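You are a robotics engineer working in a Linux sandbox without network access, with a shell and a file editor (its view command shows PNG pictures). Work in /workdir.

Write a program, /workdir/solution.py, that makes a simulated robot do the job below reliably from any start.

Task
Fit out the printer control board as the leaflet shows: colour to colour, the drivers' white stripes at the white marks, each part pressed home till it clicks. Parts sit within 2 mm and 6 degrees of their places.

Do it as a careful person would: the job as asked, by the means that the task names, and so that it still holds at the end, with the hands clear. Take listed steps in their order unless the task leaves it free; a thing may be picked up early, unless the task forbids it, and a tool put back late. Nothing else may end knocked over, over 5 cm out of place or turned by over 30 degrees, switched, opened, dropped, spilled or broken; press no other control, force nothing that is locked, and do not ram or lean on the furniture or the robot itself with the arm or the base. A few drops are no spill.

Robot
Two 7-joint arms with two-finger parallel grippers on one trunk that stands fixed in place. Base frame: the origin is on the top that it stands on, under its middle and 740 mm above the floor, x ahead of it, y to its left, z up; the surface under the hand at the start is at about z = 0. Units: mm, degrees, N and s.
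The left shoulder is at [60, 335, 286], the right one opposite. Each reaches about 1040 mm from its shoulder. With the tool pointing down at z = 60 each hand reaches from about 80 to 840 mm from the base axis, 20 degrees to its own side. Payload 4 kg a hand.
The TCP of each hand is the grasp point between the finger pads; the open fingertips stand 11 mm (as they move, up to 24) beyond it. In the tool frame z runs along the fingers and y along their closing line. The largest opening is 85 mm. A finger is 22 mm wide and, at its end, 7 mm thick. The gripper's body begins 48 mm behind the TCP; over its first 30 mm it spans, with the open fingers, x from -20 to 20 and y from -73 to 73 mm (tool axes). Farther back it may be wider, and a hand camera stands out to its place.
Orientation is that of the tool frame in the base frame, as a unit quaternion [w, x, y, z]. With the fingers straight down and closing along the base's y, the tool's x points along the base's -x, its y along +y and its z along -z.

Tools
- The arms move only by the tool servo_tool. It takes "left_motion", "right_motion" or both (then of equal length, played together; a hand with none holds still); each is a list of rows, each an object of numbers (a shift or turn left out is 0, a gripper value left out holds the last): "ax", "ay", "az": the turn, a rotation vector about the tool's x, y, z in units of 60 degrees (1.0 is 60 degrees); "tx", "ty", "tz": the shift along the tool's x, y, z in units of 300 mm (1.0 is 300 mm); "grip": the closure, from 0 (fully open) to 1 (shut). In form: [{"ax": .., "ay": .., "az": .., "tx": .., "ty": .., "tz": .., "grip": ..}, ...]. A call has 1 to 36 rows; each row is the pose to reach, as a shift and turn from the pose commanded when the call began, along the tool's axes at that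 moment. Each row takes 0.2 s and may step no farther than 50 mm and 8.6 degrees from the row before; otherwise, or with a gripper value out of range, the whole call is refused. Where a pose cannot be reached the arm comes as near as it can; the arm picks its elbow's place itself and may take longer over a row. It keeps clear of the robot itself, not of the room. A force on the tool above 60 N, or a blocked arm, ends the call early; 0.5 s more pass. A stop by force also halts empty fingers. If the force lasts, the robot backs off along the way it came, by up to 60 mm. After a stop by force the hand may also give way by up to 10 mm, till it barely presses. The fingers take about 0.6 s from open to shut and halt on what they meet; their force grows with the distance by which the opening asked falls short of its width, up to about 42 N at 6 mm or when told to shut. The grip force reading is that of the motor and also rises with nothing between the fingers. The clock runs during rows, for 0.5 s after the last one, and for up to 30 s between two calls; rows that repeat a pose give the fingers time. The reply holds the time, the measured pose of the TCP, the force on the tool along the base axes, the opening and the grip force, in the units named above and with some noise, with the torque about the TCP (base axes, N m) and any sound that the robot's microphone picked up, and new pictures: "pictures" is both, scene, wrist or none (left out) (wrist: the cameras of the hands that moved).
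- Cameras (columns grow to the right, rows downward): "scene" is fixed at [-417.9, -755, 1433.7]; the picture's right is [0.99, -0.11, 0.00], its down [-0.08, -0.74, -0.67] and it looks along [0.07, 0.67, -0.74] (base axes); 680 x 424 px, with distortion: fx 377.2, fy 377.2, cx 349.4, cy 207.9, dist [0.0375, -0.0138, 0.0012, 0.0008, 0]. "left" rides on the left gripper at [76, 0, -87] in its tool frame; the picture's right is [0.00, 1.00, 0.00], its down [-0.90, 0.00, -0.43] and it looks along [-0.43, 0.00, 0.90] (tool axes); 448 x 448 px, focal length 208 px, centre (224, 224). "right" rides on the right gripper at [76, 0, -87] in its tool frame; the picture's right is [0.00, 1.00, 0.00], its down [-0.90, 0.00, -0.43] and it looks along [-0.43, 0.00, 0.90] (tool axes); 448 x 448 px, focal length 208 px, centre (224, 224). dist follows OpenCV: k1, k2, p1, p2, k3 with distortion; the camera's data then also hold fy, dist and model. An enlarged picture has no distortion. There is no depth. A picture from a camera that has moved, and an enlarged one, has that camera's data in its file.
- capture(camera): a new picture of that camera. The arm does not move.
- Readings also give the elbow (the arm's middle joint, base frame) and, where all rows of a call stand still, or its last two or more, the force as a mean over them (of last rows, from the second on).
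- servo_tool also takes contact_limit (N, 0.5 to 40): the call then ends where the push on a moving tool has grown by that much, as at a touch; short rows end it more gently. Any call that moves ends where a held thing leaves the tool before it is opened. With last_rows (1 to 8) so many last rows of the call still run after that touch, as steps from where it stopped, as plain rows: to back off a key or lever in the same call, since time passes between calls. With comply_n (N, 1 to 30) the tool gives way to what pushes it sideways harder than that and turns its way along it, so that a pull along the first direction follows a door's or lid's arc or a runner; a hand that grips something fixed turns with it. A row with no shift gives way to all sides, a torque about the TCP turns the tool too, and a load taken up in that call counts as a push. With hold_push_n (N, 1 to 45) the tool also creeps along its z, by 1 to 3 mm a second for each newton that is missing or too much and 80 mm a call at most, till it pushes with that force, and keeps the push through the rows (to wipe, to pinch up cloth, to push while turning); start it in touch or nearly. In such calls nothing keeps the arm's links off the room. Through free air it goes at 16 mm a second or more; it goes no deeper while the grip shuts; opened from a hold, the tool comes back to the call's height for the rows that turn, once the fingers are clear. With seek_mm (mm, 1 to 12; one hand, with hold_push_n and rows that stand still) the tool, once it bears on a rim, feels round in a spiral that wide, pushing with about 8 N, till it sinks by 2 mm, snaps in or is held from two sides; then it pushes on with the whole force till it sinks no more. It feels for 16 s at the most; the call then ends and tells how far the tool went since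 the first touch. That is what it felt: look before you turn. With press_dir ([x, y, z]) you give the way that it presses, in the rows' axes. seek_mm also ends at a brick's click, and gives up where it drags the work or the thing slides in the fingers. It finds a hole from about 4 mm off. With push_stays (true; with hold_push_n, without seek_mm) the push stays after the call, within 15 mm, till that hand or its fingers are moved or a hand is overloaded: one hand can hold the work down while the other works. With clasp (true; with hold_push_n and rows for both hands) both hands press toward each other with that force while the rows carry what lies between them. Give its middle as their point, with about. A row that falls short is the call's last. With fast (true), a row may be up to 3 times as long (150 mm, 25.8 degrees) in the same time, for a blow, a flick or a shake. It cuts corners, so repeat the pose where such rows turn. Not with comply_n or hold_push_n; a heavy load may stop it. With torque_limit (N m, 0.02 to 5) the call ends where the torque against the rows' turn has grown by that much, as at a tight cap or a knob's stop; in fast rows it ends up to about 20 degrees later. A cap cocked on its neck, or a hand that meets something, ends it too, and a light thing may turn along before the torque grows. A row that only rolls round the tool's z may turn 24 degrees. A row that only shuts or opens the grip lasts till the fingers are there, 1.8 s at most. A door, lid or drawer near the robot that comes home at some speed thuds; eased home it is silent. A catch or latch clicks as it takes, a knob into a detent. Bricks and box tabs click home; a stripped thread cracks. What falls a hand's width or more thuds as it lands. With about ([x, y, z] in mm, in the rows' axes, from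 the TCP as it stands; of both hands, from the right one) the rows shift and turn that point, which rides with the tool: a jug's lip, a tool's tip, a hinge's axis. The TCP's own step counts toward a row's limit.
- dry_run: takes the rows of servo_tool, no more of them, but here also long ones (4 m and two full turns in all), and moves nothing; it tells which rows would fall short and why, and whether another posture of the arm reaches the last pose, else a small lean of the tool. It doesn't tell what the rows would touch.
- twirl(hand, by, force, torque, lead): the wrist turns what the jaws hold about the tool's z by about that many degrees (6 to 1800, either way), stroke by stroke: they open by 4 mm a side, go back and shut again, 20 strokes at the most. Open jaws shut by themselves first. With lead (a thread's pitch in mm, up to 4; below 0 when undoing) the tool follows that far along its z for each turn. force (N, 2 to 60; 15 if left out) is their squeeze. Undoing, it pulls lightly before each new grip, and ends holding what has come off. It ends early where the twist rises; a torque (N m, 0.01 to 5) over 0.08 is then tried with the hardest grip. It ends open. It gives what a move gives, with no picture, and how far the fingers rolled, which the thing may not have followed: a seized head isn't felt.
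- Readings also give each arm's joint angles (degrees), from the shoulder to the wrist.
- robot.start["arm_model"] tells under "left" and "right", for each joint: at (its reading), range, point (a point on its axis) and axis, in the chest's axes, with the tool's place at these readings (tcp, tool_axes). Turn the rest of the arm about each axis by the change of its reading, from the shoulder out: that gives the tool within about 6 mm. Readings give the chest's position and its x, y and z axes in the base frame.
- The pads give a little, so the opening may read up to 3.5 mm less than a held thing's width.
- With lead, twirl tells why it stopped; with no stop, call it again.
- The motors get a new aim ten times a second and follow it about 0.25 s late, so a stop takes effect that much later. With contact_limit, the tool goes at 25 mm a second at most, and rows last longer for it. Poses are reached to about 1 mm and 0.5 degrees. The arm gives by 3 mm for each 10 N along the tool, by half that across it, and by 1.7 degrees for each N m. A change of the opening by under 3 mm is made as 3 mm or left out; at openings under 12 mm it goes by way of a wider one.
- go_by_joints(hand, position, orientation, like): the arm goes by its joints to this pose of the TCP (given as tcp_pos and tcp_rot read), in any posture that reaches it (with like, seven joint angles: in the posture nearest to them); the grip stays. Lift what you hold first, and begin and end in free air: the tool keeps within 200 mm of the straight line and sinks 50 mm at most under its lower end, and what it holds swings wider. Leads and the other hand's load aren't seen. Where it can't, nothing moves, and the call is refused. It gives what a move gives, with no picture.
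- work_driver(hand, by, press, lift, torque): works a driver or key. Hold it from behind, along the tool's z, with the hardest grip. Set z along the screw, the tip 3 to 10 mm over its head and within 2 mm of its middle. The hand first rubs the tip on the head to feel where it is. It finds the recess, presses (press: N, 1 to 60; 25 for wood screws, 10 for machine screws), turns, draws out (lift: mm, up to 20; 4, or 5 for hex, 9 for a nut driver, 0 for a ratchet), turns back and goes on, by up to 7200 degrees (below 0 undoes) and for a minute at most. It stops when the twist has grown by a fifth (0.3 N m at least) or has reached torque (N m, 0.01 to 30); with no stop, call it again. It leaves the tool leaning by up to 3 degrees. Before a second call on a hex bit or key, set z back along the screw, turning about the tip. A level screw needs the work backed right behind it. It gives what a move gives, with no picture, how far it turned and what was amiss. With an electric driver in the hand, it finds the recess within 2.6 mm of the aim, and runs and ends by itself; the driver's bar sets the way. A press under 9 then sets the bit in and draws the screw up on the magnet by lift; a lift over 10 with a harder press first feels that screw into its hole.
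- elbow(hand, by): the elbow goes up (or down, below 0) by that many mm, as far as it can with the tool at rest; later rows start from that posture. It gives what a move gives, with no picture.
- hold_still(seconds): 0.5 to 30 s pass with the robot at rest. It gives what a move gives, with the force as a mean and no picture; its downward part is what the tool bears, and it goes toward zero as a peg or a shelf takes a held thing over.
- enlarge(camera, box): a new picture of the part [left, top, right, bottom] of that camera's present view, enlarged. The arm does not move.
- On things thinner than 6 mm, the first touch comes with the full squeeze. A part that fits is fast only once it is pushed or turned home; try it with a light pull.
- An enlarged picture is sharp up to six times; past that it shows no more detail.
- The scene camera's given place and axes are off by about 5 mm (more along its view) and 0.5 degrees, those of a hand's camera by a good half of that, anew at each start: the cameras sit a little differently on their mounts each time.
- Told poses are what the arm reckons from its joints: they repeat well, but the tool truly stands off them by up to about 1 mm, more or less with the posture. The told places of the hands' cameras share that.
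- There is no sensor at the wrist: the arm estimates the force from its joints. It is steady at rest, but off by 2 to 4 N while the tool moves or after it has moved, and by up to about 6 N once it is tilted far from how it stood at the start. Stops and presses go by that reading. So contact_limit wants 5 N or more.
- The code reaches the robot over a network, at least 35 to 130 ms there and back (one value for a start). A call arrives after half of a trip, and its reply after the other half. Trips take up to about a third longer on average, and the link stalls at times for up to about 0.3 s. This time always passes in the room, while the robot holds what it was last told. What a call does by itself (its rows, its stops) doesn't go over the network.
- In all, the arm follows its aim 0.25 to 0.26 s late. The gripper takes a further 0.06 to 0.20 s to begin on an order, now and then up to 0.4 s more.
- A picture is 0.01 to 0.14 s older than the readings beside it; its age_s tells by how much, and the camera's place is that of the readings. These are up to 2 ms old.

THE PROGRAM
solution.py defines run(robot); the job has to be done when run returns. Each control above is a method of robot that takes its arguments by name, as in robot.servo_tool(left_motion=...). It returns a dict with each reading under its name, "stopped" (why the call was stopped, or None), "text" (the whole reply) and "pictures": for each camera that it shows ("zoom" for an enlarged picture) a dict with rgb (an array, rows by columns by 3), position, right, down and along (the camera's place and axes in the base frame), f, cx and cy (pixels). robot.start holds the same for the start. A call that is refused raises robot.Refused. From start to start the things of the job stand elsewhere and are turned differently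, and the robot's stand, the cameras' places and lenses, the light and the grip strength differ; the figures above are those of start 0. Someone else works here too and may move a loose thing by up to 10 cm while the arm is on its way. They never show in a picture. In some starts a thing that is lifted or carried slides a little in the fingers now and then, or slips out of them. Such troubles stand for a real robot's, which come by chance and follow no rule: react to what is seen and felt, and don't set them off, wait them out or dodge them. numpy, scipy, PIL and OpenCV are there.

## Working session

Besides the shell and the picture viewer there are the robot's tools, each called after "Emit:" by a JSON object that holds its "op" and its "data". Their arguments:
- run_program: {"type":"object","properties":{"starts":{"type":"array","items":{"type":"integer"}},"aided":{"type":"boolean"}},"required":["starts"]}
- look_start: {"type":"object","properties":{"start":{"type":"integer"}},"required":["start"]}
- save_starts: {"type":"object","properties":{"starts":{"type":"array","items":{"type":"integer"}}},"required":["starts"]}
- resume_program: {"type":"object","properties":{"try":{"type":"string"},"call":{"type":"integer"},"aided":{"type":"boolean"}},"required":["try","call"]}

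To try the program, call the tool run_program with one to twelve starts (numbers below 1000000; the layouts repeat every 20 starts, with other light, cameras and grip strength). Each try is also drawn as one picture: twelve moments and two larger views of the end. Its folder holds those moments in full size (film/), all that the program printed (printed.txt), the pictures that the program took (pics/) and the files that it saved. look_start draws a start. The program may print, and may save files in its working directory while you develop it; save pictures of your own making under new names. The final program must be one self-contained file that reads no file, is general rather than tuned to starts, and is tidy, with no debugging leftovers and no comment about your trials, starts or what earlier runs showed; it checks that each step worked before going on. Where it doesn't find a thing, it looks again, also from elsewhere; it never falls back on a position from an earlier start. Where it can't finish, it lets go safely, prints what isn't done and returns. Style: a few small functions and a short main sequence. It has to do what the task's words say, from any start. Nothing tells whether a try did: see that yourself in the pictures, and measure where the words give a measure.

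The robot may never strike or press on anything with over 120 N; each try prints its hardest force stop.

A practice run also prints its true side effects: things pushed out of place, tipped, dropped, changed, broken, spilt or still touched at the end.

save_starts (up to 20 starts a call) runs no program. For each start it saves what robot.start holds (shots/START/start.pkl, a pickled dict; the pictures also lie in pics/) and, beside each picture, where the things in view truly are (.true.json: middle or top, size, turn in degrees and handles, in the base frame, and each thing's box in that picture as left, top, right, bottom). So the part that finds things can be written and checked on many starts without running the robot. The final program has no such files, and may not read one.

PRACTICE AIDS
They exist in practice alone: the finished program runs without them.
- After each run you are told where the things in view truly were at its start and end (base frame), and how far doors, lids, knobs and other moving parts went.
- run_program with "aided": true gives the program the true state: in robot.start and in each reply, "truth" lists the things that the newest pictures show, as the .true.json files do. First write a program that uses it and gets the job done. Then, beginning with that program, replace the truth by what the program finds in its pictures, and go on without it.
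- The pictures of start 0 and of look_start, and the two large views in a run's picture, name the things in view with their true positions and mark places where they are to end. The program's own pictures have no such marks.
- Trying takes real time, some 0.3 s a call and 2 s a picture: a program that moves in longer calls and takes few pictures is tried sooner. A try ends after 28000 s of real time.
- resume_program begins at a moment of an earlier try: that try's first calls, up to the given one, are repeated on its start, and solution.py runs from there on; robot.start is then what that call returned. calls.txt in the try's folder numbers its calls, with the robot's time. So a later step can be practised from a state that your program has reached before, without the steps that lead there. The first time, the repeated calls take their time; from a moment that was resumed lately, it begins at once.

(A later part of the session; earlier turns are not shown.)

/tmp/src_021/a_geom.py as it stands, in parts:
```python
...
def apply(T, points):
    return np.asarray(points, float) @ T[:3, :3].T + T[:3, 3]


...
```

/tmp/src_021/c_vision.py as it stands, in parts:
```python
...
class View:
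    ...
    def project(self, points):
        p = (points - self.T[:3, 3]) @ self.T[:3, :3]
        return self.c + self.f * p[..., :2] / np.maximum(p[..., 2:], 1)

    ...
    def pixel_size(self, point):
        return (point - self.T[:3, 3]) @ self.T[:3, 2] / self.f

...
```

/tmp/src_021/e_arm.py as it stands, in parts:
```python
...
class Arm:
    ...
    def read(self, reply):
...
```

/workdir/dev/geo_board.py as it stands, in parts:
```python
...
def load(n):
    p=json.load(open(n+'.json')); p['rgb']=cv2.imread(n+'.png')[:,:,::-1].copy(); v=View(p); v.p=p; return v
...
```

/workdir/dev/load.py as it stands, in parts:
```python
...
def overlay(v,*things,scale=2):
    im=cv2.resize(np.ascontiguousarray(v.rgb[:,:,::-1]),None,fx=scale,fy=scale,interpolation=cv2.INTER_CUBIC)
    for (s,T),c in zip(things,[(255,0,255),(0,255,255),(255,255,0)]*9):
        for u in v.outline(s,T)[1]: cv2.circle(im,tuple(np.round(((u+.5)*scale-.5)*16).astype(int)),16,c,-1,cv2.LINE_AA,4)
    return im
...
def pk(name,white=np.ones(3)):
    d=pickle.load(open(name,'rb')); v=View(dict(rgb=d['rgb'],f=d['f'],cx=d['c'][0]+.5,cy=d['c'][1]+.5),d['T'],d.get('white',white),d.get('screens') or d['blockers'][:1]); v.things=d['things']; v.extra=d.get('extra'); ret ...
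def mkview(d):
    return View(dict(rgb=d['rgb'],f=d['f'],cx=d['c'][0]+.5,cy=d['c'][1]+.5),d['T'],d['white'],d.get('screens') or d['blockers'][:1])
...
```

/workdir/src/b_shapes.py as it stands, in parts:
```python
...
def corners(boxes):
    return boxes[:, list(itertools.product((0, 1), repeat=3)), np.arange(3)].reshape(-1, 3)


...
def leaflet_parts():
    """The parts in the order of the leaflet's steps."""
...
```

Emit:
{"op": "run_program", "data": {"starts": [14,15,17,18,19,3,7,12,16], "aided": true}}

```text
start 14: the program ran to its end; ended at 1136 s after 858 calls; force stops 0; side effects: none; picture: runs/022_start14/film.png
truly, at the start (base frame, mm): printer control board middle [290.0, -143.0, 25.0], turned -17.0 degrees; red heat sink middle [406.0, 113.0, 14.0], turned -122.0 degrees; green heat sink middle [324.0, 51.0, 14.0], turned 116.0 degrees; blue heat sink middle [398.0, 65.0, 14.0], turned -86.0 degrees; yellow heat sink middle [402.0, 182.0, 14.0], turned 69.0 degrees; red fuse middle [281.0, -355.0, 11.0], turned 130.0 degrees; blue fuse middle [323.0, -290.0, 11.0], turned 102.0 degrees; orange terminal block middle [289.0, -279.0, 15.0], turned -106.0 degrees; radio module middle [290.0, -385.0, 17.0], turned -90.0 degrees; fan bridge middle [368.0, -345.0, 14.0], turned -90.0 degrees; control board leaflet middle [568.0, -137.0, 133.0], turned -99.0 degrees; fuse parts board middle [308.0, -345.0, 8.0], turned -90.0 degrees; driver parts board middle [308.0, 105.0, 8.0], turned -90.0 degrees
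truly, at the end (base frame, mm): printer control board middle [290.0, -143.0, 25.0], turned -17.0 degrees; red stepper driver middle [258.0, -104.0, 22.0], turned -17.0 degrees; green stepper driver middle [285.0, -112.0, 22.0], turned -17.0 degrees; blue stepper driver middle [311.0, -120.0, 22.0], turned -17.0 degrees; yellow stepper driver middle [338.0, -128.0, 22.0], turned -17.0 degrees; red heat sink middle [258.0, -105.0, 33.0], turned 73.0 degrees; green heat sink middle [284.0, -113.0, 33.0], turned 73.0 degrees; blue heat sink middle [311.0, -121.0, 33.0], turned 163.0 degrees; yellow heat sink middle [338.0, -129.0, 33.0], turned -16.0 degrees; red fuse middle [285.0, -173.0, 26.0], turned -17.0 degrees; blue fuse middle [310.0, -180.0, 27.0], turned -17.0 degrees; green terminal block middle [220.0, -153.0, 26.0], turned -17.0 degrees; orange terminal block middle [255.0, -164.0, 26.0], turned -17.0 degrees; radio module middle [343.0, -190.0, 24.0], turned -16.0 degrees; fan bridge middle [298.0, -116.0, 47.0], turned -16.0 degrees; teal t-shirt middle [225.0, 427.0, 44.0], its own corners (two of the hem, then the upper outer ends) [[234.0, 333.0, 4.0], [206.0, 437.0, 2.0], [354.0, 346.0, 12.0], [166.0, 358.0, 1.0]], the middle of its top edge [258.0, 537.0, 5.0], 12% lying open
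setbacks 1 refused 0 snaps 14 gave up 0 END t 1136.3 real 1751

start 15: the program ran to its end; ended at 1537 s after 1214 calls; force stops 1, the hardest at 60 N; side effects: none; picture: runs/022_start15/film.png
truly, at the start (base frame, mm): printer control board middle [277.0, -276.0, 25.0], turned -96.0 degrees; red stepper driver middle [226.0, -5.0, 13.0], turned -90.0 degrees; green stepper driver middle [226.0, -85.0, 13.0], turned -90.0 degrees; blue stepper driver middle [276.0, -5.0, 13.0], turned -90.0 degrees; yellow stepper driver middle [276.0, -85.0, 13.0], turned -90.0 degrees; red heat sink middle [372.0, -32.0, 14.0], turned 99.0 degrees; green heat sink middle [367.0, -122.0, 14.0], turned 92.0 degrees; blue heat sink middle [333.0, -107.0, 14.0], turned -53.0 degrees; yellow heat sink middle [339.0, -74.0, 14.0], turned -97.0 degrees; red fuse middle [221.0, -482.0, 11.0], turned -87.0 degrees; blue fuse middle [209.0, -549.0, 11.0], turned -5.0 degrees; green terminal block middle [203.0, -455.0, 15.0], turned -14.0 degrees; orange terminal block middle [257.0, -507.0, 15.0], turned -161.0 degrees; radio module middle [306.0, -536.0, 15.0], turned -130.0 degrees; fan bridge middle [368.0, -495.0, 14.0], turned -90.0 degrees; fuse parts board middle [308.0, -495.0, 8.0], turned -90.0 degrees
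truly, at the end (base frame, mm): printer control board middle [277.0, -276.0, 25.0], turned -96.0 degrees; green stepper driver middle [306.0, -265.0, 22.0], turned -96.0 degrees; yellow stepper driver middle [300.0, -320.0, 22.0], turned -96.0 degrees; green heat sink middle [305.0, -265.0, 33.0], turned -96.0 degrees; blue heat sink middle [302.0, -292.0, 33.0], turned -97.0 degrees; yellow heat sink middle [299.0, -320.0, 33.0], turned -96.0 degrees; red fuse middle [248.0, -276.0, 33.0], turned 84.0 degrees; blue fuse middle [244.0, -302.0, 26.0], turned -96.0 degrees; green terminal block middle [254.0, -209.0, 26.0], turned -96.0 degrees; orange terminal block middle [250.0, -245.0, 26.0], turned -96.0 degrees; radio module middle [240.0, -336.0, 24.0], turned -96.0 degrees; fan bridge middle [305.0, -279.0, 47.0], turned 84.0 degrees; teal t-shirt middle [225.0, 277.0, 44.0], its own corners (two of the hem, then the upper outer ends) [[234.0, 183.0, 4.0], [206.0, 287.0, 2.0], [354.0, 196.0, 12.0], [166.0, 208.0, 1.0]], the middle of its top edge [258.0, 387.0, 5.0], 12% lying open
setbacks 6 refused 0 snaps 13 gave up 1 END t 1536.8 real 2347

start 17: the program ran to its end; ended at 1163 s after 921 calls; force stops 0; side effects: none; picture: runs/022_start17/film.png
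truly, at the start (base frame, mm): printer control board middle [291.0, 34.0, 25.0], turned -87.0 degrees; red stepper driver middle [240.0, 309.0, 13.0], turned -94.0 degrees; green stepper driver middle [234.0, 229.0, 13.0], turned -94.0 degrees; blue stepper driver middle [290.0, 305.0, 13.0], turned -94.0 degrees; yellow stepper driver middle [284.0, 226.0, 13.0], turned -94.0 degrees; red heat sink middle [323.0, 305.0, 14.0], turned -98.0 degrees; green heat sink middle [408.0, 331.0, 14.0], turned 65.0 degrees; blue heat sink middle [356.0, 334.0, 14.0], turned -7.0 degrees; yellow heat sink middle [377.0, 268.0, 14.0], turned 36.0 degrees; green terminal block middle [199.0, -169.0, 15.0], turned -2.0 degrees; orange terminal block middle [247.0, -230.0, 15.0], turned -109.0 degrees; radio module middle [290.0, -235.0, 17.0], turned -90.0 degrees; fan bridge middle [387.0, -184.0, 14.0], turned -47.0 degrees; control board leaflet middle [585.0, 45.0, 133.0], turned -90.0 degrees; fuse parts board middle [308.0, -195.0, 8.0], turned -90.0 degrees; driver parts board middle [312.0, 264.0, 8.0], turned -94.0 degrees
truly, at the end (base frame, mm): printer control board middle [291.0, 34.0, 25.0], turned -87.0 degrees; yellow stepper driver middle [321.0, -7.0, 22.0], turned -88.0 degrees; red heat sink middle [317.0, 77.0, 33.0], turned 3.0 degrees; green heat sink middle [318.0, 49.0, 33.0], turned -178.0 degrees; blue heat sink middle [319.0, 21.0, 33.0], turned -178.0 degrees; yellow heat sink middle [320.0, -7.0, 33.0], turned 92.0 degrees; red fuse middle [262.0, 28.0, 27.0], turned 93.0 degrees; blue fuse middle [263.0, 2.0, 27.0], turned 93.0 degrees; green terminal block middle [259.0, 96.0, 26.0], turned -88.0 degrees; orange terminal block middle [260.0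, 60.0, 26.0], turned -87.0 degrees; radio module middle [264.0, -32.0, 24.0], turned -88.0 degrees; fan bridge middle [319.0, 35.0, 47.0], turned -87.0 degrees; teal t-shirt middle [225.0, 577.0, 44.0], its own corners (two of the hem, then the upper outer ends) [[234.0, 483.0, 4.0], [206.0, 587.0, 2.0], [354.0, 496.0, 12.0], [166.0, 508.0, 1.0]], the middle of its top edge [258.0, 687.0, 5.0], 12% lying open
truly, parts that move: brown flat box right side turns from 90 (shut) to 0 (open) degrees: 0 at the start, 0 to 0 on the way, 0 at the end; brown flat box right back ear turns from 90 (shut) to 0 (open) degrees: 0 at the start, 0 to 0 on the way, 0 at the end; brown flat box right lid wing turns from 90 (shut) to 0 (open) degrees: 0 at the start, 0 to 0 on the way, 0 at the end; brown flat box right front ear turns from 90 (shut) to 0 (open) degrees: -0 at the start, -0 to -0 on the way, -0 at the end
setbacks 3 refused 0 snaps 14 gave up 0 END t 1162.6 real 1884

start 18: the program ran to its end; ended at 1107 s after 869 calls; force stops 0; side effects: none; picture: runs/022_start18/film.png
truly, at the start (base frame, mm): printer control board middle [278.0, -216.0, 25.0], turned -93.0 degrees; red stepper driver middle [233.0, 45.0, 13.0], turned -90.0 degrees; green stepper driver middle [233.0, -35.0, 13.0], turned -90.0 degrees; blue stepper driver middle [283.0, 45.0, 13.0], turned -90.0 degrees; yellow stepper driver middle [283.0, -35.0, 13.0], turned -90.0 degrees; red heat sink middle [316.0, 72.0, 14.0], turned -93.0 degrees; green heat sink middle [385.0, 83.0, 14.0], turned 19.0 degrees; blue heat sink middle [403.0, -69.0, 14.0], turned 47.0 degrees; yellow heat sink middle [214.0, 79.0, 14.0], turned 96.0 degrees; red fuse middle [204.0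, -401.0, 11.0], turned -176.0 degrees; blue fuse middle [208.0, -487.0, 11.0], turned -159.0 degrees; green terminal block middle [268.0, -410.0, 15.0], turned 43.0 degrees; orange terminal block middle [288.0, -362.0, 15.0], turned 168.0 degrees; radio module middle [270.0, -520.0, 15.0], turned -28.0 degrees; fan bridge middle [355.0, -478.0, 14.0], turned 65.0 degrees; driver parts board middle [308.0, 5.0, 8.0], turned -90.0 degrees
truly, at the end (base frame, mm): printer control board middle [278.0, -216.0, 25.0], turned -93.0 degrees; red stepper driver middle [308.0, -176.0, 22.0], turned -93.0 degrees; green stepper driver middle [307.0, -204.0, 22.0], turned -93.0 degrees; blue stepper driver middle [305.0, -232.0, 22.0], turned -93.0 degrees; yellow stepper driver middle [303.0, -260.0, 22.0], turned -93.0 degrees; red heat sink middle [307.0, -176.0, 33.0], turned 87.0 degrees; green heat sink middle [306.0, -204.0, 33.0], turned -3.0 degrees; blue heat sink middle [304.0, -232.0, 33.0], turned -94.0 degrees; yellow heat sink middle [302.0, -260.0, 33.0], turned 86.0 degrees; red fuse middle [248.0, -218.0, 26.0], turned 87.0 degrees; blue fuse middle [246.0, -244.0, 28.0], turned -93.0 degrees; green terminal block middle [252.0, -150.0, 26.0], turned -94.0 degrees; orange terminal block middle [250.0, -186.0, 26.0], turned -94.0 degrees; radio module middle [244.0, -278.0, 24.0], turned 86.0 degrees; fan bridge middle [306.0, -218.0, 47.0], turned 86.0 degrees; teal t-shirt middle [225.0, 327.0, 44.0], its own corners (two of the hem, then the upper outer ends) [[234.0, 233.0, 4.0], [206.0, 337.0, 2.0], [354.0, 246.0, 12.0], [166.0, 258.0, 1.0]], the middle of its top edge [258.0, 437.0, 5.0], 12% lying open
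setbacks 0 refused 0 snaps 14 gave up 0 END t 1107.3 real 1841

start 19: the program ran to its end; ended at 1834 s after 1199 calls; force stops 0; side effects: none; picture: runs/022_start19/film.png
truly, at the start (base frame, mm): printer control board middle [277.0, -168.0, 25.0], turned -92.0 degrees; red stepper driver middle [233.0, 95.0, 13.0], turned -90.0 degrees; green stepper driver middle [233.0, 15.0, 13.0], turned -90.0 degrees; blue stepper driver middle [283.0, 95.0, 13.0], turned -90.0 degrees; yellow stepper driver middle [283.0, 15.0, 13.0], turned -90.0 degrees; red heat sink middle [405.0, 104.0, 14.0], turned -167.0 degrees; green heat sink middle [354.0, 1.0, 14.0], turned 83.0 degrees; blue heat sink middle [355.0, 56.0, 14.0], turned 63.0 degrees; yellow heat sink middle [234.0, 129.0, 14.0], turned -63.0 degrees; red fuse middle [198.0, -356.0, 11.0], turned -170.0 degrees; blue fuse middle [324.0, -335.0, 11.0], turned -79.0 degrees; green terminal block middle [244.0, -313.0, 15.0], turned 1.0 degrees; orange terminal block middle [269.0, -368.0, 15.0], turned 26.0 degrees; radio module middle [290.0, -435.0, 17.0], turned -90.0 degrees; fan bridge middle [361.0, -433.0, 14.0], turned -93.0 degrees; fuse parts board middle [308.0, -395.0, 8.0], turned -90.0 degrees
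truly, at the end (base frame, mm): printer control board middle [277.0, -168.0, 25.0], turned -92.0 degrees; red stepper driver middle [306.0, -127.0, 22.0], turned -92.0 degrees; green stepper driver middle [305.0, -154.0, 22.0], turned -92.0 degrees; red heat sink middle [305.0, -126.0, 33.0], turned -3.0 degrees; green heat sink middle [304.0, -154.0, 33.0], turned -92.0 degrees; blue heat sink middle [303.0, -182.0, 33.0], turned -92.0 degrees; yellow heat sink middle [302.0, -210.0, 33.0], turned -92.0 degrees; red fuse middle [247.0, -171.0, 26.0], turned 88.0 degrees; green terminal block middle [249.0, -103.0, 26.0], turned -92.0 degrees; orange terminal block middle [248.0, -139.0, 26.0], turned -92.0 degrees; radio module middle [245.0, -230.0, 24.0], turned 89.0 degrees; fan bridge middle [305.0, -168.0, 47.0], turned -92.0 degrees; teal t-shirt middle [225.0, 377.0, 44.0], its own corners (two of the hem, then the upper outer ends) [[234.0, 283.0, 4.0], [206.0, 387.0, 2.0], [354.0, 296.0, 12.0], [166.0, 308.0, 1.0]], the middle of its top edge [258.0, 487.0, 5.0], 12% lying open
setbacks 3 refused 0 snaps 14 gave up 1 END t 1833.7 real 2949

start 3: the program ran to its end; ended at 1155 s after 913 calls; force stops 0; side effects: none; picture: runs/022_start3/film.png
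truly, at the start (base frame, mm): printer control board middle [264.0, -210.0, 25.0], turned -92.0 degrees; red stepper driver middle [224.0, 50.0, 13.0], turned -91.0 degrees; green stepper driver middle [223.0, -30.0, 13.0], turned -91.0 degrees; blue stepper driver middle [274.0, 49.0, 13.0], turned -91.0 degrees; yellow stepper driver middle [273.0, -31.0, 13.0], turned -91.0 degrees; red heat sink middle [269.0, 83.0, 14.0], turned -136.0 degrees; green heat sink middle [324.0, 43.0, 14.0], turned 7.0 degrees; blue heat sink middle [371.0, 3.0, 14.0], turned -82.0 degrees; yellow heat sink middle [387.0, -48.0, 14.0], turned -17.0 degrees; red fuse middle [212.0, -449.0, 11.0], turned -128.0 degrees; blue fuse middle [321.0, -482.0, 11.0], turned -142.0 degrees; green terminal block middle [228.0, -341.0, 10.0], turned -179.0 degrees; orange terminal block middle [281.0, -368.0, 15.0], turned -76.0 degrees; radio module middle [290.0, -485.0, 17.0], turned -90.0 degrees; fan bridge middle [382.0, -501.0, 14.0], turned -85.0 degrees; fuse parts board middle [308.0, -445.0, 8.0], turned -90.0 degrees
truly, at the end (base frame, mm): printer control board middle [264.0, -210.0, 25.0], turned -92.0 degrees; red stepper driver middle [294.0, -169.0, 22.0], turned -92.0 degrees; green stepper driver middle [293.0, -197.0, 22.0], turned -92.0 degrees; blue stepper driver middle [292.0, -225.0, 22.0], turned -92.0 degrees; yellow stepper driver middle [291.0, -253.0, 22.0], turned -92.0 degrees; red heat sink middle [293.0, -169.0, 33.0], turned 178.0 degrees; green heat sink middle [292.0, -197.0, 33.0], turned -2.0 degrees; blue heat sink middle [291.0, -225.0, 33.0], turned -92.0 degrees; yellow heat sink middle [290.0, -253.0, 33.0], turned 178.0 degrees; red fuse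 middle [234.0, -213.0, 26.0], turned 88.0 degrees; blue fuse middle [234.0, -239.0, 26.0], turned -92.0 degrees; green terminal block middle [237.0, -145.0, 26.0], turned -92.0 degrees; orange terminal block middle [235.0, -181.0, 26.0], turned -92.0 degrees; radio module middle [232.0, -273.0, 24.0], turned 88.0 degrees; fan bridge middle [292.0, -211.0, 47.0], turned -92.0 degrees; teal t-shirt middle [225.0, 327.0, 44.0], its own corners (two of the hem, then the upper outer ends) [[234.0, 233.0, 4.0], [206.0, 337.0, 2.0], [354.0, 246.0, 12.0], [166.0, 258.0, 1.0]], the middle of its top edge [258.0, 437.0, 5.0], 12% lying open
setbacks 0 refused 0 snaps 14 gave up 0 END t 1155.5 real 1834

start 7: the program ran to its end; ended at 1223 s after 952 calls; force stops 0; side effects: none; picture: runs/022_start7/film.png
truly, at the start (base frame, mm): printer control board middle [284.0, -281.0, 25.0], turned -171.0 degrees; red stepper driver middle [228.0, -4.0, 13.0], turned -87.0 degrees; green stepper driver middle [232.0, -84.0, 13.0], turned -87.0 degrees; blue stepper driver middle [277.0, -1.0, 13.0], turned -87.0 degrees; yellow stepper driver middle [282.0, -81.0, 13.0], turned -87.0 degrees; red heat sink middle [379.0, -96.0, 14.0], turned 110.0 degrees; green heat sink middle [263.0, 33.0, 14.0], turned -31.0 degrees; blue heat sink middle [342.0, -36.0, 14.0], turned -27.0 degrees; yellow heat sink middle [323.0, -86.0, 14.0], turned -99.0 degrees; red fuse middle [207.0, -491.0, 11.0], turned 156.0 degrees; blue fuse middle [238.0, -555.0, 19.0], turned -90.0 degrees; green terminal block middle [302.0, -470.0, 15.0], turned -153.0 degrees; orange terminal block middle [202.0, -440.0, 15.0], turned 162.0 degrees; radio module middle [295.0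, -555.0, 15.0], turned 124.0 degrees; fan bridge middle [383.0, -571.0, 14.0], turned 89.0 degrees; fuse parts board middle [308.0, -495.0, 8.0], turned -90.0 degrees
truly, at the end (base frame, mm): printer control board middle [284.0, -279.0, 25.0], turned -171.0 degrees; red stepper driver middle [329.0, -300.0, 22.0], turned -171.0 degrees; green stepper driver middle [302.0, -305.0, 22.0], turned -171.0 degrees; yellow stepper driver middle [246.0, -314.0, 22.0], turned -171.0 degrees; red heat sink middle [329.0, -299.0, 33.0], turned -171.0 degrees; green heat sink middle [302.0, -304.0, 33.0], turned -81.0 degrees; blue heat sink middle [274.0, -308.0, 33.0], turned 9.0 degrees; yellow heat sink middle [246.0, -313.0, 33.0], turned -81.0 degrees; red fuse middle [275.0, -250.0, 26.0], turned 9.0 degrees; blue fuse middle [249.0, -254.0, 27.0], turned 9.0 degrees; green terminal block middle [342.0, -240.0, 26.0], turned -171.0 degrees; orange terminal block middle [307.0, -245.0, 26.0], turned -171.0 degrees; radio module middle [216.0, -260.0, 24.0], turned -171.0 degrees; fan bridge middle [288.0, -307.0, 47.0], turned 9.0 degrees; teal t-shirt middle [225.0, 277.0, 44.0], its own corners (two of the hem, then the upper outer ends) [[234.0, 183.0, 4.0], [206.0, 287.0, 2.0], [354.0, 196.0, 12.0], [166.0, 208.0, 1.0]], the middle of its top edge [258.0, 387.0, 5.0], 12% lying open
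setbacks 2 refused 0 snaps 14 gave up 0 END t 1222.5 real 1893

start 12: the program ran to its end; ended at 5835 s after 4828 calls; force stops 0; side effects: none; picture: runs/022_start12/film.png
truly, at the start (base frame, mm): printer control board middle [276.0, 16.0, 25.0], turned -2.0 degrees; blue stepper driver middle [283.0, 295.0, 13.0], turned -90.0 degrees; yellow stepper driver middle [283.0, 215.0, 13.0], turned -90.0 degrees; green heat sink middle [380.0, 208.0, 14.0], turned -176.0 degrees; blue heat sink middle [339.0, 270.0, 14.0], turned -161.0 degrees; yellow heat sink middle [396.0, 265.0, 14.0], turned 47.0 degrees; red fuse middle [293.0, -111.0, 11.0], turned 77.0 degrees; blue fuse middle [231.0, -272.0, 11.0], turned -144.0 degrees; green terminal block middle [301.0, -202.0, 15.0], turned -114.0 degrees; orange terminal block middle [232.0, -177.0, 15.0], turned -137.0 degrees; radio module middle [318.0, -264.0, 15.0], turned -26.0 degrees; fan bridge middle [368.0, -195.0, 14.0], turned -90.0 degrees; control board leaflet middle [600.0, -45.0, 133.0], turned -91.0 degrees; fuse parts board middle [308.0, -195.0, 8.0], turned -90.0 degrees; driver parts board middle [308.0, 255.0, 8.0], turned -90.0 degrees; teal t-shirt middle [225.0, 577.0, 44.0], its own corners (two of the hem, then the upper outer ends) [[234.0, 483.0, 4.0], [206.0, 587.0, 2.0], [354.0, 496.0, 12.0], [166.0, 508.0, 1.0]], the middle of its top edge [258.0, 687.0, 5.0], 12% lying open
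truly, at the end (base frame, mm): printer control board middle [276.0, 16.0, 25.0], turned -2.0 degrees; red stepper driver middle [233.0, 295.0, 13.0], turned -90.0 degrees; green stepper driver middle [233.0, 215.0, 13.0], turned -90.0 degrees; blue stepper driver middle [283.0, 295.0, 13.0], turned -90.0 degrees; yellow stepper driver middle [283.0, 215.0, 13.0], turned -90.0 degrees; red heat sink middle [253.0, 330.0, 14.0], turned 139.0 degrees; green heat sink middle [380.0, 208.0, 14.0], turned -176.0 degrees; blue heat sink middle [339.0, 270.0, 14.0], turned -161.0 degrees; yellow heat sink middle [396.0, 265.0, 14.0], turned 47.0 degrees; red fuse middle [293.0, -111.0, 11.0], turned 77.0 degrees; blue fuse middle [231.0, -272.0, 11.0], turned -144.0 degrees; green terminal block middle [301.0, -202.0, 15.0], turned -114.0 degrees; orange terminal block middle [232.0, -177.0, 15.0], turned -137.0 degrees; radio module middle [318.0, -264.0, 15.0], turned -26.0 degrees; fan bridge middle [368.0, -195.0, 14.0], turned -90.0 degrees; teal t-shirt middle [225.0, 577.0, 44.0], its own corners (two of the hem, then the upper outer ends) [[234.0, 483.0, 4.0], [206.0, 587.0, 2.0], [354.0, 496.0, 12.0], [166.0, 508.0, 1.0]], the middle of its top edge [258.0, 687.0, 5.0], 12% lying open
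setbacks 140 refused 0 snaps 0 gave up 14 END t 5834.9 real 6015

start 16: the program ran to its end; ended at 993 s after 804 calls; force stops 0; side effects: none; picture: runs/022_start16/film.png
truly, at the start (base frame, mm): printer control board middle [284.0, -274.0, 25.0], turned -97.0 degrees; red stepper driver middle [241.0, 24.0, 13.0], turned -102.0 degrees; green stepper driver middle [225.0, -54.0, 13.0], turned -102.0 degrees; blue stepper driver middle [290.0, 14.0, 13.0], turned -102.0 degrees; yellow stepper driver middle [274.0, -64.0, 13.0], turned -102.0 degrees; red heat sink middle [355.0, -63.0, 14.0], turned -43.0 degrees; green heat sink middle [361.0, 28.0, 14.0], turned -150.0 degrees; blue heat sink middle [346.0, -9.0, 14.0], turned 81.0 degrees; yellow heat sink middle [359.0, -120.0, 14.0], turned -121.0 degrees; red fuse middle [261.0, -481.0, 11.0], turned 87.0 degrees; blue fuse middle [324.0, -558.0, 11.0], turned 177.0 degrees; green terminal block middle [233.0, -450.0, 19.0], turned -90.0 degrees; orange terminal block middle [318.0, -431.0, 15.0], turned 64.0 degrees; radio module middle [290.0, -535.0, 17.0], turned -90.0 degrees; fan bridge middle [368.0, -495.0, 14.0], turned -90.0 degrees; driver parts board middle [306.0, -30.0, 8.0], turned -102.0 degrees
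truly, at the end (base frame, mm): printer control board middle [343.0, -271.0, 25.0], turned -94.0 degrees; red stepper driver middle [374.0, -231.0, 22.0], turned -95.0 degrees; green stepper driver middle [372.0, -259.0, 22.0], turned -94.0 degrees; red heat sink middle [373.0, -231.0, 33.0], turned 176.0 degrees; yellow heat sink middle [366.0, -314.0, 33.0], turned 86.0 degrees; red fuse middle [313.0, -272.0, 27.0], turned 86.0 degrees; blue fuse middle [310.0, -298.0, 26.0], turned -94.0 degrees; green terminal block middle [318.0, -205.0, 26.0], turned -94.0 degrees; orange terminal block middle [315.0, -240.0, 26.0], turned -94.0 degrees; radio module middle [308.0, -332.0, 24.0], turned 85.0 degrees; fan bridge middle [371.0, -273.0, 47.0], turned -94.0 degrees; teal t-shirt middle [225.0, 277.0, 44.0], its own corners (two of the hem, then the upper outer ends) [[234.0, 183.0, 4.0], [206.0, 287.0, 2.0], [354.0, 196.0, 12.0], [166.0, 208.0, 1.0]], the middle of its top edge [258.0, 387.0, 5.0], 12% lying open
setbacks 0 refused 0 snaps 14 gave up 0 END t 992.7 real 1685
```

```bash
cd /workdir; head -90 runs/022_start12/log.txt | grep -v "try " | cut -c1-170 | head -60; grep SETBACK runs/022_start12/log.txt | sed 's/ t [0-9.]*//' | sort | uniq -c | sort -rn | head -5
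```

```text
  swing right [ -8. 250. 450. 180.] True [ 11.  25. -30.  88.  13.  71. 137.]
  sight left 0.78 [273.59  13.07   0.    -1.39]
  swing left [-56. 379. 260. 296.] True [ 104.   68.  121.  105.  -59.  111. -166.]
  sight left 0.81 [275.3   18.41   0.    -1.4 ]
  sight left 0.81 [279.02  14.18   0.    -1.41]
  sight left 0.80 [276.7   12.     0.    -1.39]
  sight left 0.81 [272.63  14.28   0.    -1.42]
  board  True [-0.2 -0.1  0.1  0. ] match 0.86
sag left -0.25 [2.42 2.27 0.98]
  swing left [ 42. 250. 450. 180.] True [ 17.  37. -51. 119.  42.  44.  87.]
  swing right [ 58. 420. 260. 167.] True [ -9.  -8.   1.  88.   0. 100.   1.]
  sight right 0.65 [275.32  12.63   0.    -1.69]
  sight right 0.68 [274.09  14.69   0.    -1.66]
  sight right 0.65 [275.84  16.42   0.    -1.64]
  sight right 0.66 [277.8   14.7    0.    -1.66]
  sight right 0.65 [275.48  13.46   0.    -1.57]
  board  True [0.  0.2 0.4 0. ] match 0.68
sag right 0.15 [ 0.05  0.28 -3.89]
  swing right [ -8. 250. 450. 180.] True [ 30.  42. -46. 106.  39.  50.  83.]
  swing left [-21. 330. 260. 162.] True [-45.  -7.  -2.  87.  -0. 100.   1.]
  swing left [ 42. 250. 450. 180.] True [  4.  20.  -1. 110.  -7.  70. -17.]
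  swing right [ 26. 330. 260. 149.] True [-10.  -8.  -0.  88.  -0. 100.   2.]
identify 1 [(array([309., 254.,  12.]), [2, 1]), (array([ 308., -193.,   12.]), [1, 1])] 2s missing ['red driver', 'green driver', 'blue driver', 'yellow driver', 'red he
== red driver t 124.0 real 177
  swing right [ -8. 250. 450. 180.] True [  7.  16.   0. 117. -18.  62. -41.]
  swing left [-11. 330. 260. 222.] True [-39.  -7.   3.  87.   0. 100.   0.]
identify 2 [(array([309., 254.,  12.]), [1, 1])] 1s missing ['red driver', 'green driver', 'blue driver', 'yellow driver', 'red heatsink', 'green heatsink', 'blue heatsin
identify 3 [(array([309., 254.,  12.]), [2, 1])] 3s missing ['red driver', 'green driver', 'blue driver', 'yellow driver', 'red heatsink', 'green heatsink', 'blue heatsin
  swing left [ 42. 250. 450. 180.] True [ -9.  15.  -6. 117. -13.  63. -35.]
  swing right [ 27. 330. 260. 160.] True [ -8.  -8.   2.  88.   0. 100.   1.]
identify 4 [(array([ 308., -193.,   12.]), [1, 1])] 1s missing ['red driver', 'green driver', 'blue driver', 'yellow driver', 'red heatsink', 'green heatsink', 'blue heat
  swing right [ -8. 250. 450. 180.] True [  8.  15.   2. 117. -18.  62. -40.]
  swing left [-52. 393. 260. 234.] True [-40.  -8.   2.  87.   0. 100.   0.]
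identify 5 [(array([276.,  15.,  12.]), [1, 1])] 1s missing ['red driver', 'green driver', 'blue driver', 'yellow driver', 'red heatsink', 'green heatsink', 'blue heatsin
  swing left [ 33. 330. 260. 259.] True [ 38.  33. -10.  88.  -5.  76. -31.]
identify 6 [(array([309., 454.,  12.]), [5, 2])] 17s missing ['red driver', 'green driver', 'blue driver', 'yellow driver', 'red heatsink', 'green heatsink', 'blue heatsi
identify 7 [(array([309.,  54.,  12.]), [1, 1])] 1s missing ['red driver', 'green driver', 'blue driver', 'yellow driver', 'red heatsink', 'green heatsink', 'blue heatsin
SETBACK the left arm finds no place to look from t 224.3
SETBACK the red driver is not to be seen t 224.3
identify 8 [(array([309., 254.,  12.]), [2, 1])] 1s missing ['red driver', 'green driver', 'blue driver', 'yellow driver', 'red heatsink', 'green heatsink', 'blue heatsin
identify 9 [(array([309., 254.,  12.]), [1, 1])] 1s missing ['red driver', 'green driver', 'blue driver', 'yellow driver', 'red heatsink', 'green heatsink', 'blue heatsin
  swing left [ 42. 250. 450. 180.] True [  8.  22. -24. 108.  14.  72.   6.]
  swing right [ 26. 330. 260. 149.] True [ -7.  -8.   2.  88.   0. 100.   1.]
identify 10 [(array([ 308., -193.,   12.]), [1, 1])] 1s missing ['red driver', 'green driver', 'blue driver', 'yellow driver', 'red heatsink', 'green heatsink', 'blue hea
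  swing right [ -8. 250. 450. 180.] True [ 20.  25. -19. 104.  10.  73.   2.]
  swing left [-52. 393. 260. 234.] True [-40.  -8.   2.  87.   0. 100.   0.]
identify 11 [(array([276.,  15.,  12.]), [1, 1])] 1s missing ['red driver', 'green driver', 'blue driver', 'yellow driver', 'red heatsink', 'green heatsink', 'blue heatsi
  swing left [ 33. 330. 260. 259.] True [ 39.  33.  -9.  88.  -6.  77. -30.]
identify 12 [(array([309., 454.,  12.]), [5, 2])] 15s missing ['red driver', 'green driver', 'blue driver', 'yellow driver', 'red heatsink', 'green heatsink', 'blue heats
identify 13 [(array([309.,  54.,  12.]), [1, 1])] 1s missing ['red driver', 'green driver', 'blue driver', 'yellow driver', 'red heatsink', 'green heatsink', 'blue heatsi
SETBACK the left arm finds no place to look from t 310.9
SETBACK the red driver is not to be seen t 310.9
identify 14 [(array([309., 254.,  12.]), [1, 1])] 1s missing ['red driver', 'green driver', 'blue driver', 'yellow driver', 'red heatsink', 'green heatsink', 'blue heatsi
identify 15 [(array([309., 254.,  12.]), [1, 2])] 1s missing ['red driver', 'green driver', 'blue driver', 'yellow driver', 'red heatsink', 'green heatsink', 'blue heatsi
  swing left [ 42. 250. 450. 180.] True [ 10.  22. -22. 108.  13.  71.   7.]
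  swing right [ 26. 330. 260. 149.] True [ -7.  -8.   3.  88.   0. 100.   1.]
identify 16 [(array([ 308., -193.,   12.]), [1, 1])] 1s missing ['red driver', 'green driver', 'blue driver', 'yellow driver', 'red heatsink', 'green heatsink', 'blue hea
  swing right [ -8. 250. 450. 180.] True [ 20.  25. -18. 104.  10.  72.   2.]
  swing left [-52. 393. 260. 234.] True [-40.  -8.   3.  87.   0. 100.   0.]
identify 17 [(array([276.,  15.,  12.]), [1, 1])] 1s missing ['red driver', 'green driver', 'blue driver', 'yellow driver', 'red heatsink', 'green heatsink', 'blue heatsi
     70 SETBACK the left arm finds no place to look from
     10 SETBACK the yellow driver is not to be seen
     10 SETBACK the red heatsink is not to be seen
     10 SETBACK the red driver is not to be seen
     10 SETBACK the green heatsink is not to be seen
```

```bash
cd /workdir && for s in 14 15 17 19 7; do echo "## $s"; grep "SETBACK\|GAVE\|STOPPED\|HANG\|pop\|DRAGGED\|NO WAY\|PLAY" runs/022_start$s/log.txt | cut -c1-150; done; grep -h "HANG" runs/022_start{18,3,16}/log.txt
```

```text
## 14
SETBACK the left arm finds no way t 1007.4
## 15
SETBACK the red heatsink is not where it was t 425.7
PLAY FAILED left [ 308.   -236.5    66.95   84.     -0.51    0.46    0.  ] [ 308.   -236.4    63.55   84.     -0.51    0.46    0.  ] [ 57.4  56.4 -19.
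SETBACK the fingers missed the green heatsink t 540.4
SETBACK the green heatsink is not where it was t 547.7
 plan NO WAY 8s
    STOPPED stopped in row 2 (left hand): the force on the tool passed its limit at 60 N (the readings are from after the stop); the commanded pose is
SETBACK the red fuse is not where it was t 986.6
 plan NO WAY 9s
  DRAGGED to [ 249.43 -267.64   12.  ]
GAVE UP red fuse
SETBACK the left arm finds no place to look from t 1308.7
SETBACK the left arm finds no place to look from t 1308.7
## 17
    STOPPED stopped in row 1 (right hand): the held thing left the tool; the commanded pose is now the measured one t 311.5
SETBACK the fingers missed the blue driver t 314.7
SETBACK the blue driver is not where it was t 321.2
SETBACK the red heatsink is not where it was t 495.1
## 19
    HEARD pop t 308.3
SETBACK the red heatsink is not in its place t 536.6
PLAY FAILED left [ 303.2  -182.6    66.75   88.06   -0.18    1.13    0.  ] [ 303.3  -182.7    62.95   88.06   -0.18    1.13    0.  ] [60.4 48.6 -7.1 7
GAVE UP blue fuse
SETBACK the fingers missed the orange terminal block t 1607.7
SETBACK the orange terminal block is not where it was t 1614.9
## 7
PLAY FAILED left [ 273.62 -310.89   66.52   99.31    0.     -0.     -0.  ] [ 272.7  -310.     63.45   99.01    0.      0.      0.  ] [68.7 64.  -8.8 4
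PLAY FAILED left [336.4  -15.57  43.83  59.96   0.06  55.32  -0.  ] [335.7  -15.2   40.05  59.95   0.3   55.11  -0.  ] [ 14.   56.1  -4.6 110.2 114.  
SETBACK the purple radio module is not in its place t 1014.4
SETBACK the teal fan bridge is not where it was t 1129.7
```

```bash
cd /workdir && cat > /tmp/t.py <<'E'
exec(open('dev/load.py').read())
for r in ('021','022'):
    d=pickle.load(open(f'runs/{r}_start12/001_look.pkl','rb')); bx,S=d['scenery'][0]; print(r,bx.round().tolist(),'yaw',np.degrees(np.arctan2(S[1,0],S[0,0])),[apply(S,c).round().tolist() for c in corners(bx)[[1,3,5,7]]])
ims=[]
for c,st in d['looks']:
    for s in st:
        v=mkview(s[0]); im=v.rgb[:,:,::-1].copy(); im[v.clear==0]=im[v.clear==0]//2+np.uint8([0,0,100]); ims.append(cv2.resize(im,(320,320)))
cv2.imwrite('dev/m.png',np.hstack(ims))
E
python3 /tmp/t.py
```

```text
021 [[[-359.0, 290.0, -429.0], [290.0, 625.0, -395.0]]] yaw -91.99999999999999 [[503.0, 341.0, 2.0], [699.0, 334.0, 273.0], [480.0, -307.0, 2.0], [677.0, -314.0, 273.0]]
022 [[[-348.0, -224.0, 278.0], [384.0, 111.0, 322.0]]] yaw 89.0 [[386.0, -355.0, 8.0], [189.0, -352.0, 279.0], [399.0, 377.0, 8.0], [202.0, 381.0, 279.0]]
```

View /workdir/dev/m.png

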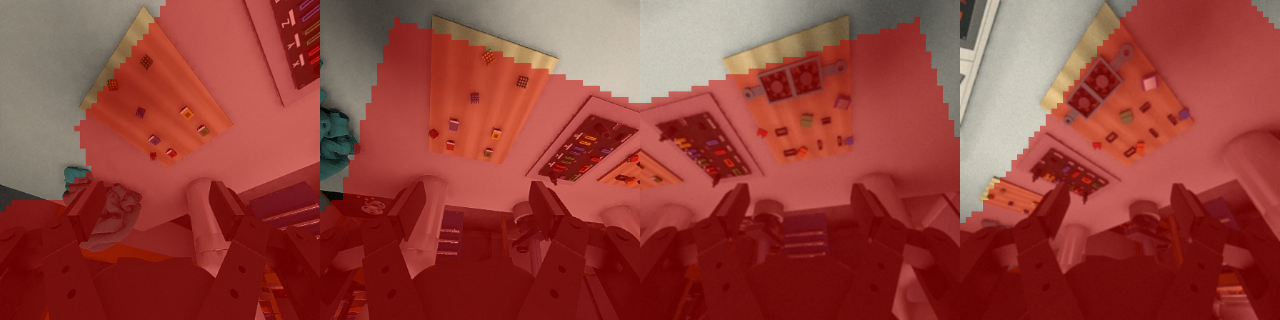

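```bash
cd /workdir && ls runs/022_start12/pics | head -24 | tr '\n' ' '; cat runs/022_start12/pics/$(ls runs/022_start12/pics | grep "left.json" | sed -n 2p) | head -c 700; du -sh runs; df -h . | tail -1; for s in $(seq 0 19); do python3 - <<E
import json
t={t['name']:t for c in ('left','right','scene') for t in json.load(open(f'shots/$s/pics/000_{c}.true.json'))['things']}
l,b=t.get('control board leaflet'),t['printer control board']
print($s,l and (l['centre'],l['yaw']),b['centre'][:2],end=' | ')
E
done
```

```text
000_left.json 000_left.png 000_right.json 000_right.png 000_scene.json 000_scene.png 007_zoom.json 007_zoom.png 008_left.json 008_left.png 016_zoom.json 016_zoom.png 017_left.json 017_left.png 022_zoom.json 022_zoom.png 023_left.json 023_left.png 027_zoom.json 027_zoom.png 028_left.json 028_left.png 034_zoom.json 034_zoom.png {"position": [195.0, 12.9, 323.5], "right": [0.0003, 1.0, -0.0001], "down": [0.9022, -0.0001, 0.4313], "along": [0.4313, -0.0002, -0.9022], "f": 207.8, "cx": 224.0, "cy": 224.0, "age_s": 0.041}4.6G	runs
/dev/vda        252G  6.1G   76G   8% /
0 None [289.0, -72.0] | 1 ([553.0, -125.0, 133.0], -86.0) [302.0, -173.0] | 2 None [323.0, -173.0] | 3 None [264.0, -210.0] | 4 ([593.0, -73.0, 133.0], -96.0) [291.0, -93.0] | 5 ([576.0, 0.0, 133.0], -93.0) [291.0, 34.0] | 6 ([579.0, -33.0, 133.0], -91.0) [295.0, 30.0] | 7 None [284.0, -281.0] | 8 ([548.0, 117.0, 133.0], -91.0) [276.0, 33.0] | 9 ([597.0, -17.0, 133.0], -82.0) [324.0, 48.0] | 10 ([552.0, 135.0, 133.0], -95.0) [285.0, 36.0] | 11 ([578.0, -41.0, 133.0], -88.0) [270.0, 36.0] | 12 ([600.0, -45.0, 133.0], -91.0) [276.0, 16.0] | 13 None [376.0, 244.0] | 14 ([568.0, -137.0, 133.0], -99.0) [290.0, -143.0] | 15 None [277.0, -276.0] | 16 None [284.0, -274.0] | 17 ([585.0, 45.0, 133.0], -90.0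) [291.0, 34.0] | 18 None [278.0, -216.0] | 19 None [277.0, -168.0] | 
```

```bash
cd /workdir && sed -n '/== red fuse/,/GAVE UP/p' runs/022_start15/log.txt | grep -v "swing\|tray\|try \|  board" | cut -c1-150 | head -90
```

```text
== red fuse t 741.9 real 1221
 plan right REST  cost 4.08 axis 1 open+10 touch 1 start [ 220. -495.   33.   91.   -3.  -51.] goal [ 338. -507.   35.  -90.    0.   25.] 6s
  locate 045_loc_red_fuse [-0.5  1.6 -1.8  4.6  0.2 -1.1] match 0.47 like 0.62 
        TRUE [-0.6  1.6 -1.2] yaw -87 tilt 90/104
  lower -1.0 [ 0.2 -0.9] 
  picked w 18.9 of 19.0
  lower 15.3 [-0.1  0.5] stop
 plan NO WAY 8s
identify 46 [(array([ 338., -489.,   12.]), [3, 3])] 1s missing []
    found red fuse [ 323.2 -467.2   10.5] up [-1.  0.  0.] yaw 141
    found teal fan bridge [ 368.4 -494.8   14. ] up [-0.  0.  1.] yaw 90
 plan right REST  cost 1.43 axis 1 open+10 touch 1 start [ 321. -465.   33.  136.    0.    0.] goal [324. -39.  33.   0.   0.   0.] 4s
  locate 047_loc_red_fuse [ 0.   0.2 -0.1 -0.1  0.   0. ] match 0.35 like 0.55 
        TRUE [-5.1  4.4  0.5] yaw 16 tilt 90/90
  lower -1.3 [ 0.4 -0.3] 
  picked w 18.9 of 19.0
  lower 1.0 [ 0.4 -0.1] stop
 plan right final cost 4.08 axis 1 open+10 touch 1 start [338. -39.  32. 180.   0. -50.] goal [ 249. -254.   43.   84.    0.   40.] 2s
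  locate 048_loc_red_fuse [ 0.   0.1  0.6 -0.1  0.   0. ] match 0.49 like 0.67 
        TRUE [6.3 0.  0.5] yaw 3 tilt 90/90
  lower -0.8 [0.2 0.5] 
    MOVED driver parts board [301.0, -45.0, 7.0] -90.0 0 -> [300.0, -40.0, 8.0] -90.0 0 t 863.1 864.2
  picked w 18.9 of 19.0
  held [0.1 0.  0.1] [-0.1  0.2  0.2] match 0.47 w 18.9
        TRUE [ 3.  -0.2 -4.6] yaw 84 tilt 179/0
  lower 0.3 [-0.2  0.1] 
  held [0.  0.1 0. ] [-0.2 -0.3  0.2] match 0.54 w 18.9
        TRUE [ 3.5  0.1 -4.8] yaw 84 tilt 180/0
  push 11 from 1.1 [0. 1. 6.] to 1.0 [ 0.  1. 12.]  w 18.9
  push 28 from 1.3 [ 0.  1. 12.] to 0.9 [ 0.  1. 30.]  w 18.9
  locate 051_loc_red_fuse [-0.7  0.5  0.   0.   0.   0.6] match 0.52 like 0.32 
        TRUE [-0.2 -0.7  6.8] yaw 84 tilt 180/0
  lower 3.5 [-0.  -2.5] stop
  locate 052_loc_red_fuse [-2.2  3.2  0.   0.   0.  -0.3] match 0.39 like 0.42 
        TRUE [-2.8 -1.7  0.5] yaw 84 tilt 180/0
  lower -2.8 [-0.4 -0.4] stop
    STOPPED stopped in row 2 (left hand): the force on the tool passed its limit at 60 N (the readings are from after the stop); the commanded pose is
  push 53 from 6.7 [-0.  1.  2.] to -11.4 [1. 2. 2.]  w 0.0
 plan right REST  cost 3.39 axis 0 open+10 touch 1 start [ 261. -278.   49.  174.    0.  -30.] goal [349. -89.  32. 120.   0.  60.] 104s
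  locate 053_loc_red_fuse [-0.4 -0.4  0.   0.   0.   0.2] match 0.63 like 0.33 
        TRUE [ 6.  10.6 -6.1] yaw 91 tilt 112/0
SETBACK the red fuse is not where it was t 986.6
identify 54 [(array([ 246., -276.,   12.]), [2, 2])] 3s missing []
    found red fuse [ 252.3 -264.8   20.8] up [ 0.92 -0.01 -0.4 ] yaw 89
 plan NO WAY 9s
  lower -2.2 [0.  0.5] 
  DRAGGED to [ 249.43 -267.64   12.  ]
identify 55 [(array([ 249., -268.,   12.]), [2, 2])] 11s missing []
    found red fuse [ 250.1 -260.7   17.3] up [-0.86 -0.02  0.5 ] yaw -92
 plan left  final cost 3.46 axis 1 open+10 touch 1 start [ 251. -263.   43.   90.    1.  -10.] goal [ 249. -255.   41.   84.    0.   50.] 2s
  locate 056_loc_red_fuse [-0.4  0.7 -0.7  0.2  0.  -0.1] match 0.44 like 0.57 
        TRUE [ 0.2 -7.1  3.7] yaw 90 tilt 115/60
  lower -1.4 [ 0.1 -0.4] 
  picked w 18.9 of 19.0
  held [-0.2 -0.3 -0.1] [-0.1 -0.5 -0.1] match 0.61 w 18.9
        TRUE [ 6.  -0.4 -4.5] yaw 85 tilt 174/1
  lower -0.5 [ 0.2 -0.5] 
  held [-0.1  0.  -0.1] [-0.1 -0.6 -0.1] match 0.59 w 18.9
        TRUE [ 5.7 -0.5 -4.7] yaw 85 tilt 175/1
  push 11 from -0.1 [-1. -1.  1.] to -0.3 [-1.  1. 12.]  w 18.9
  push 28 from 0.2 [-1.  1. 12.] to -0.6 [-1.  1. 28.]  w 19.2
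  locate 059_loc_red_fuse [-0.6 -0.3  0.   0.   0.   0.3] match 0.48 like 0.76 
        TRUE [-0.4 -1.   6.8] yaw 84 tilt 180/0
  lower 3.4 [ 0.4 -0.9] stop
GAVE UP red fuse
```

```bash
cd /workdir && cat > dev/crop.py <<'E'
exec(open('dev/load.py').read())
# crop.py radius files... : the part in loc/aim/way pictures, plain above and with its outline below
P={p.name.replace(' ','_'):p for p in leaflet_parts()}; r=float(sys.argv[1]); cols=[]; n=1200//max(4,len(sys.argv)-2)
for f in sys.argv[2:]:
    f=glob.glob('runs/'+f+'*.pkl')[0]; v=pk(f); p=P[v.extra['name'].replace(' ','_')] if 'aim' in f else P[f.split('_',3)[3][:-4]]
    T=v.things[1] if 'aim' in f else v.things[0]; c=apply(T,p.middle); u=(v.project(c)*3).astype(int)+600; h=int(r/v.pixel_size(c)*3)
    cols.append(np.vstack([cv2.resize(np.pad(im,((600,600),(600,600),(0,0)))[u[1]-h:u[1]+h,u[0]-h:u[0]+h],(n,n),interpolation=cv2.INTER_AREA) for im in (overlay(v,scale=3),overlay(v,(p.shape,T),scale=3))]))
cv2.imwrite('dev/m.png',np.hstack(cols))
E
python3 dev/crop.py 22 022_start15/045 022_start15/047 022_start15/048 022_start15/056; grep -A14 "^identify 1 " runs/022_start15/log.txt | cut -c1-140; grep "try.*fan\|try red fuse" runs/022_start15/log.txt | head -20
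```

```text
identify 1 [(array([302., -44.,  12.]), [8, 9]), (array([ 308., -494.,   12.]), [6, 10])] 75s missing ['teal fan bridge']
    found red driver [225.7  -4.   13.1] up [-0.  0.  1.] yaw -90
    found green driver [225.7 -84.1  13.1] up [0. 0. 1.] yaw -91
    found blue driver [275.8  -4.   13. ] up [-0.  0.  1.] yaw -91
    found yellow driver [275.6 -84.3  13.1] up [-0.  0.  1.] yaw -90
    found red heatsink [372.7 -31.8  16. ] up [ 0.2  -0.93  0.32] yaw -82
    found green heatsink [ 366.7 -121.3   14. ] up [ 0. -0.  1.] yaw 2
    found blue heatsink [ 332.6 -106.1   14. ] up [-0. -0.  1.] yaw 127
    found yellow heatsink [338.7 -73.1  14. ] up [-0. -0.  1.] yaw 83
    found red fuse [ 220.7 -481.7   12.2] up [ 0.97  0.05 -0.24] yaw 102
    found blue fuse [ 209.2 -548.7   10.5] up [-1.  0. -0.] yaw -89
    found green terminal block [ 203.  -454.3   14.5] up [-0.  1. -0.] yaw -14
    found orange terminal block [ 257.1 -506.5   14.5] up [-0.  1.  0.] yaw -162
    found purple radio module [ 305.8 -535.5   14.9] up [-0.  0.  1.] yaw 50
== red driver t 117.2 real 420
      try red fuse [ 222. -480.   14.] 0.56
      try teal fan bridge [ 370. -496.    6.] 0.48
      try red fuse [ 222. -480.   14.] 0.55
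      try teal fan bridge [ 370. -496.    6.] 0.48
      try red fuse [ 320. -465.   14.] 0.70
      try teal fan bridge [ 368. -499.   14.] 0.65
      try red fuse [ 252. -262.   22.] 0.51
      try red fuse [ 252. -262.   22.] 0.81
      try red fuse [ 251. -264.   22.] 0.57
      try red fuse [ 233. -256.    6.] 0.58
      try red fuse [ 251. -264.   22.] 0.62
      try red fuse [ 233. -256.    6.] 0.57
```

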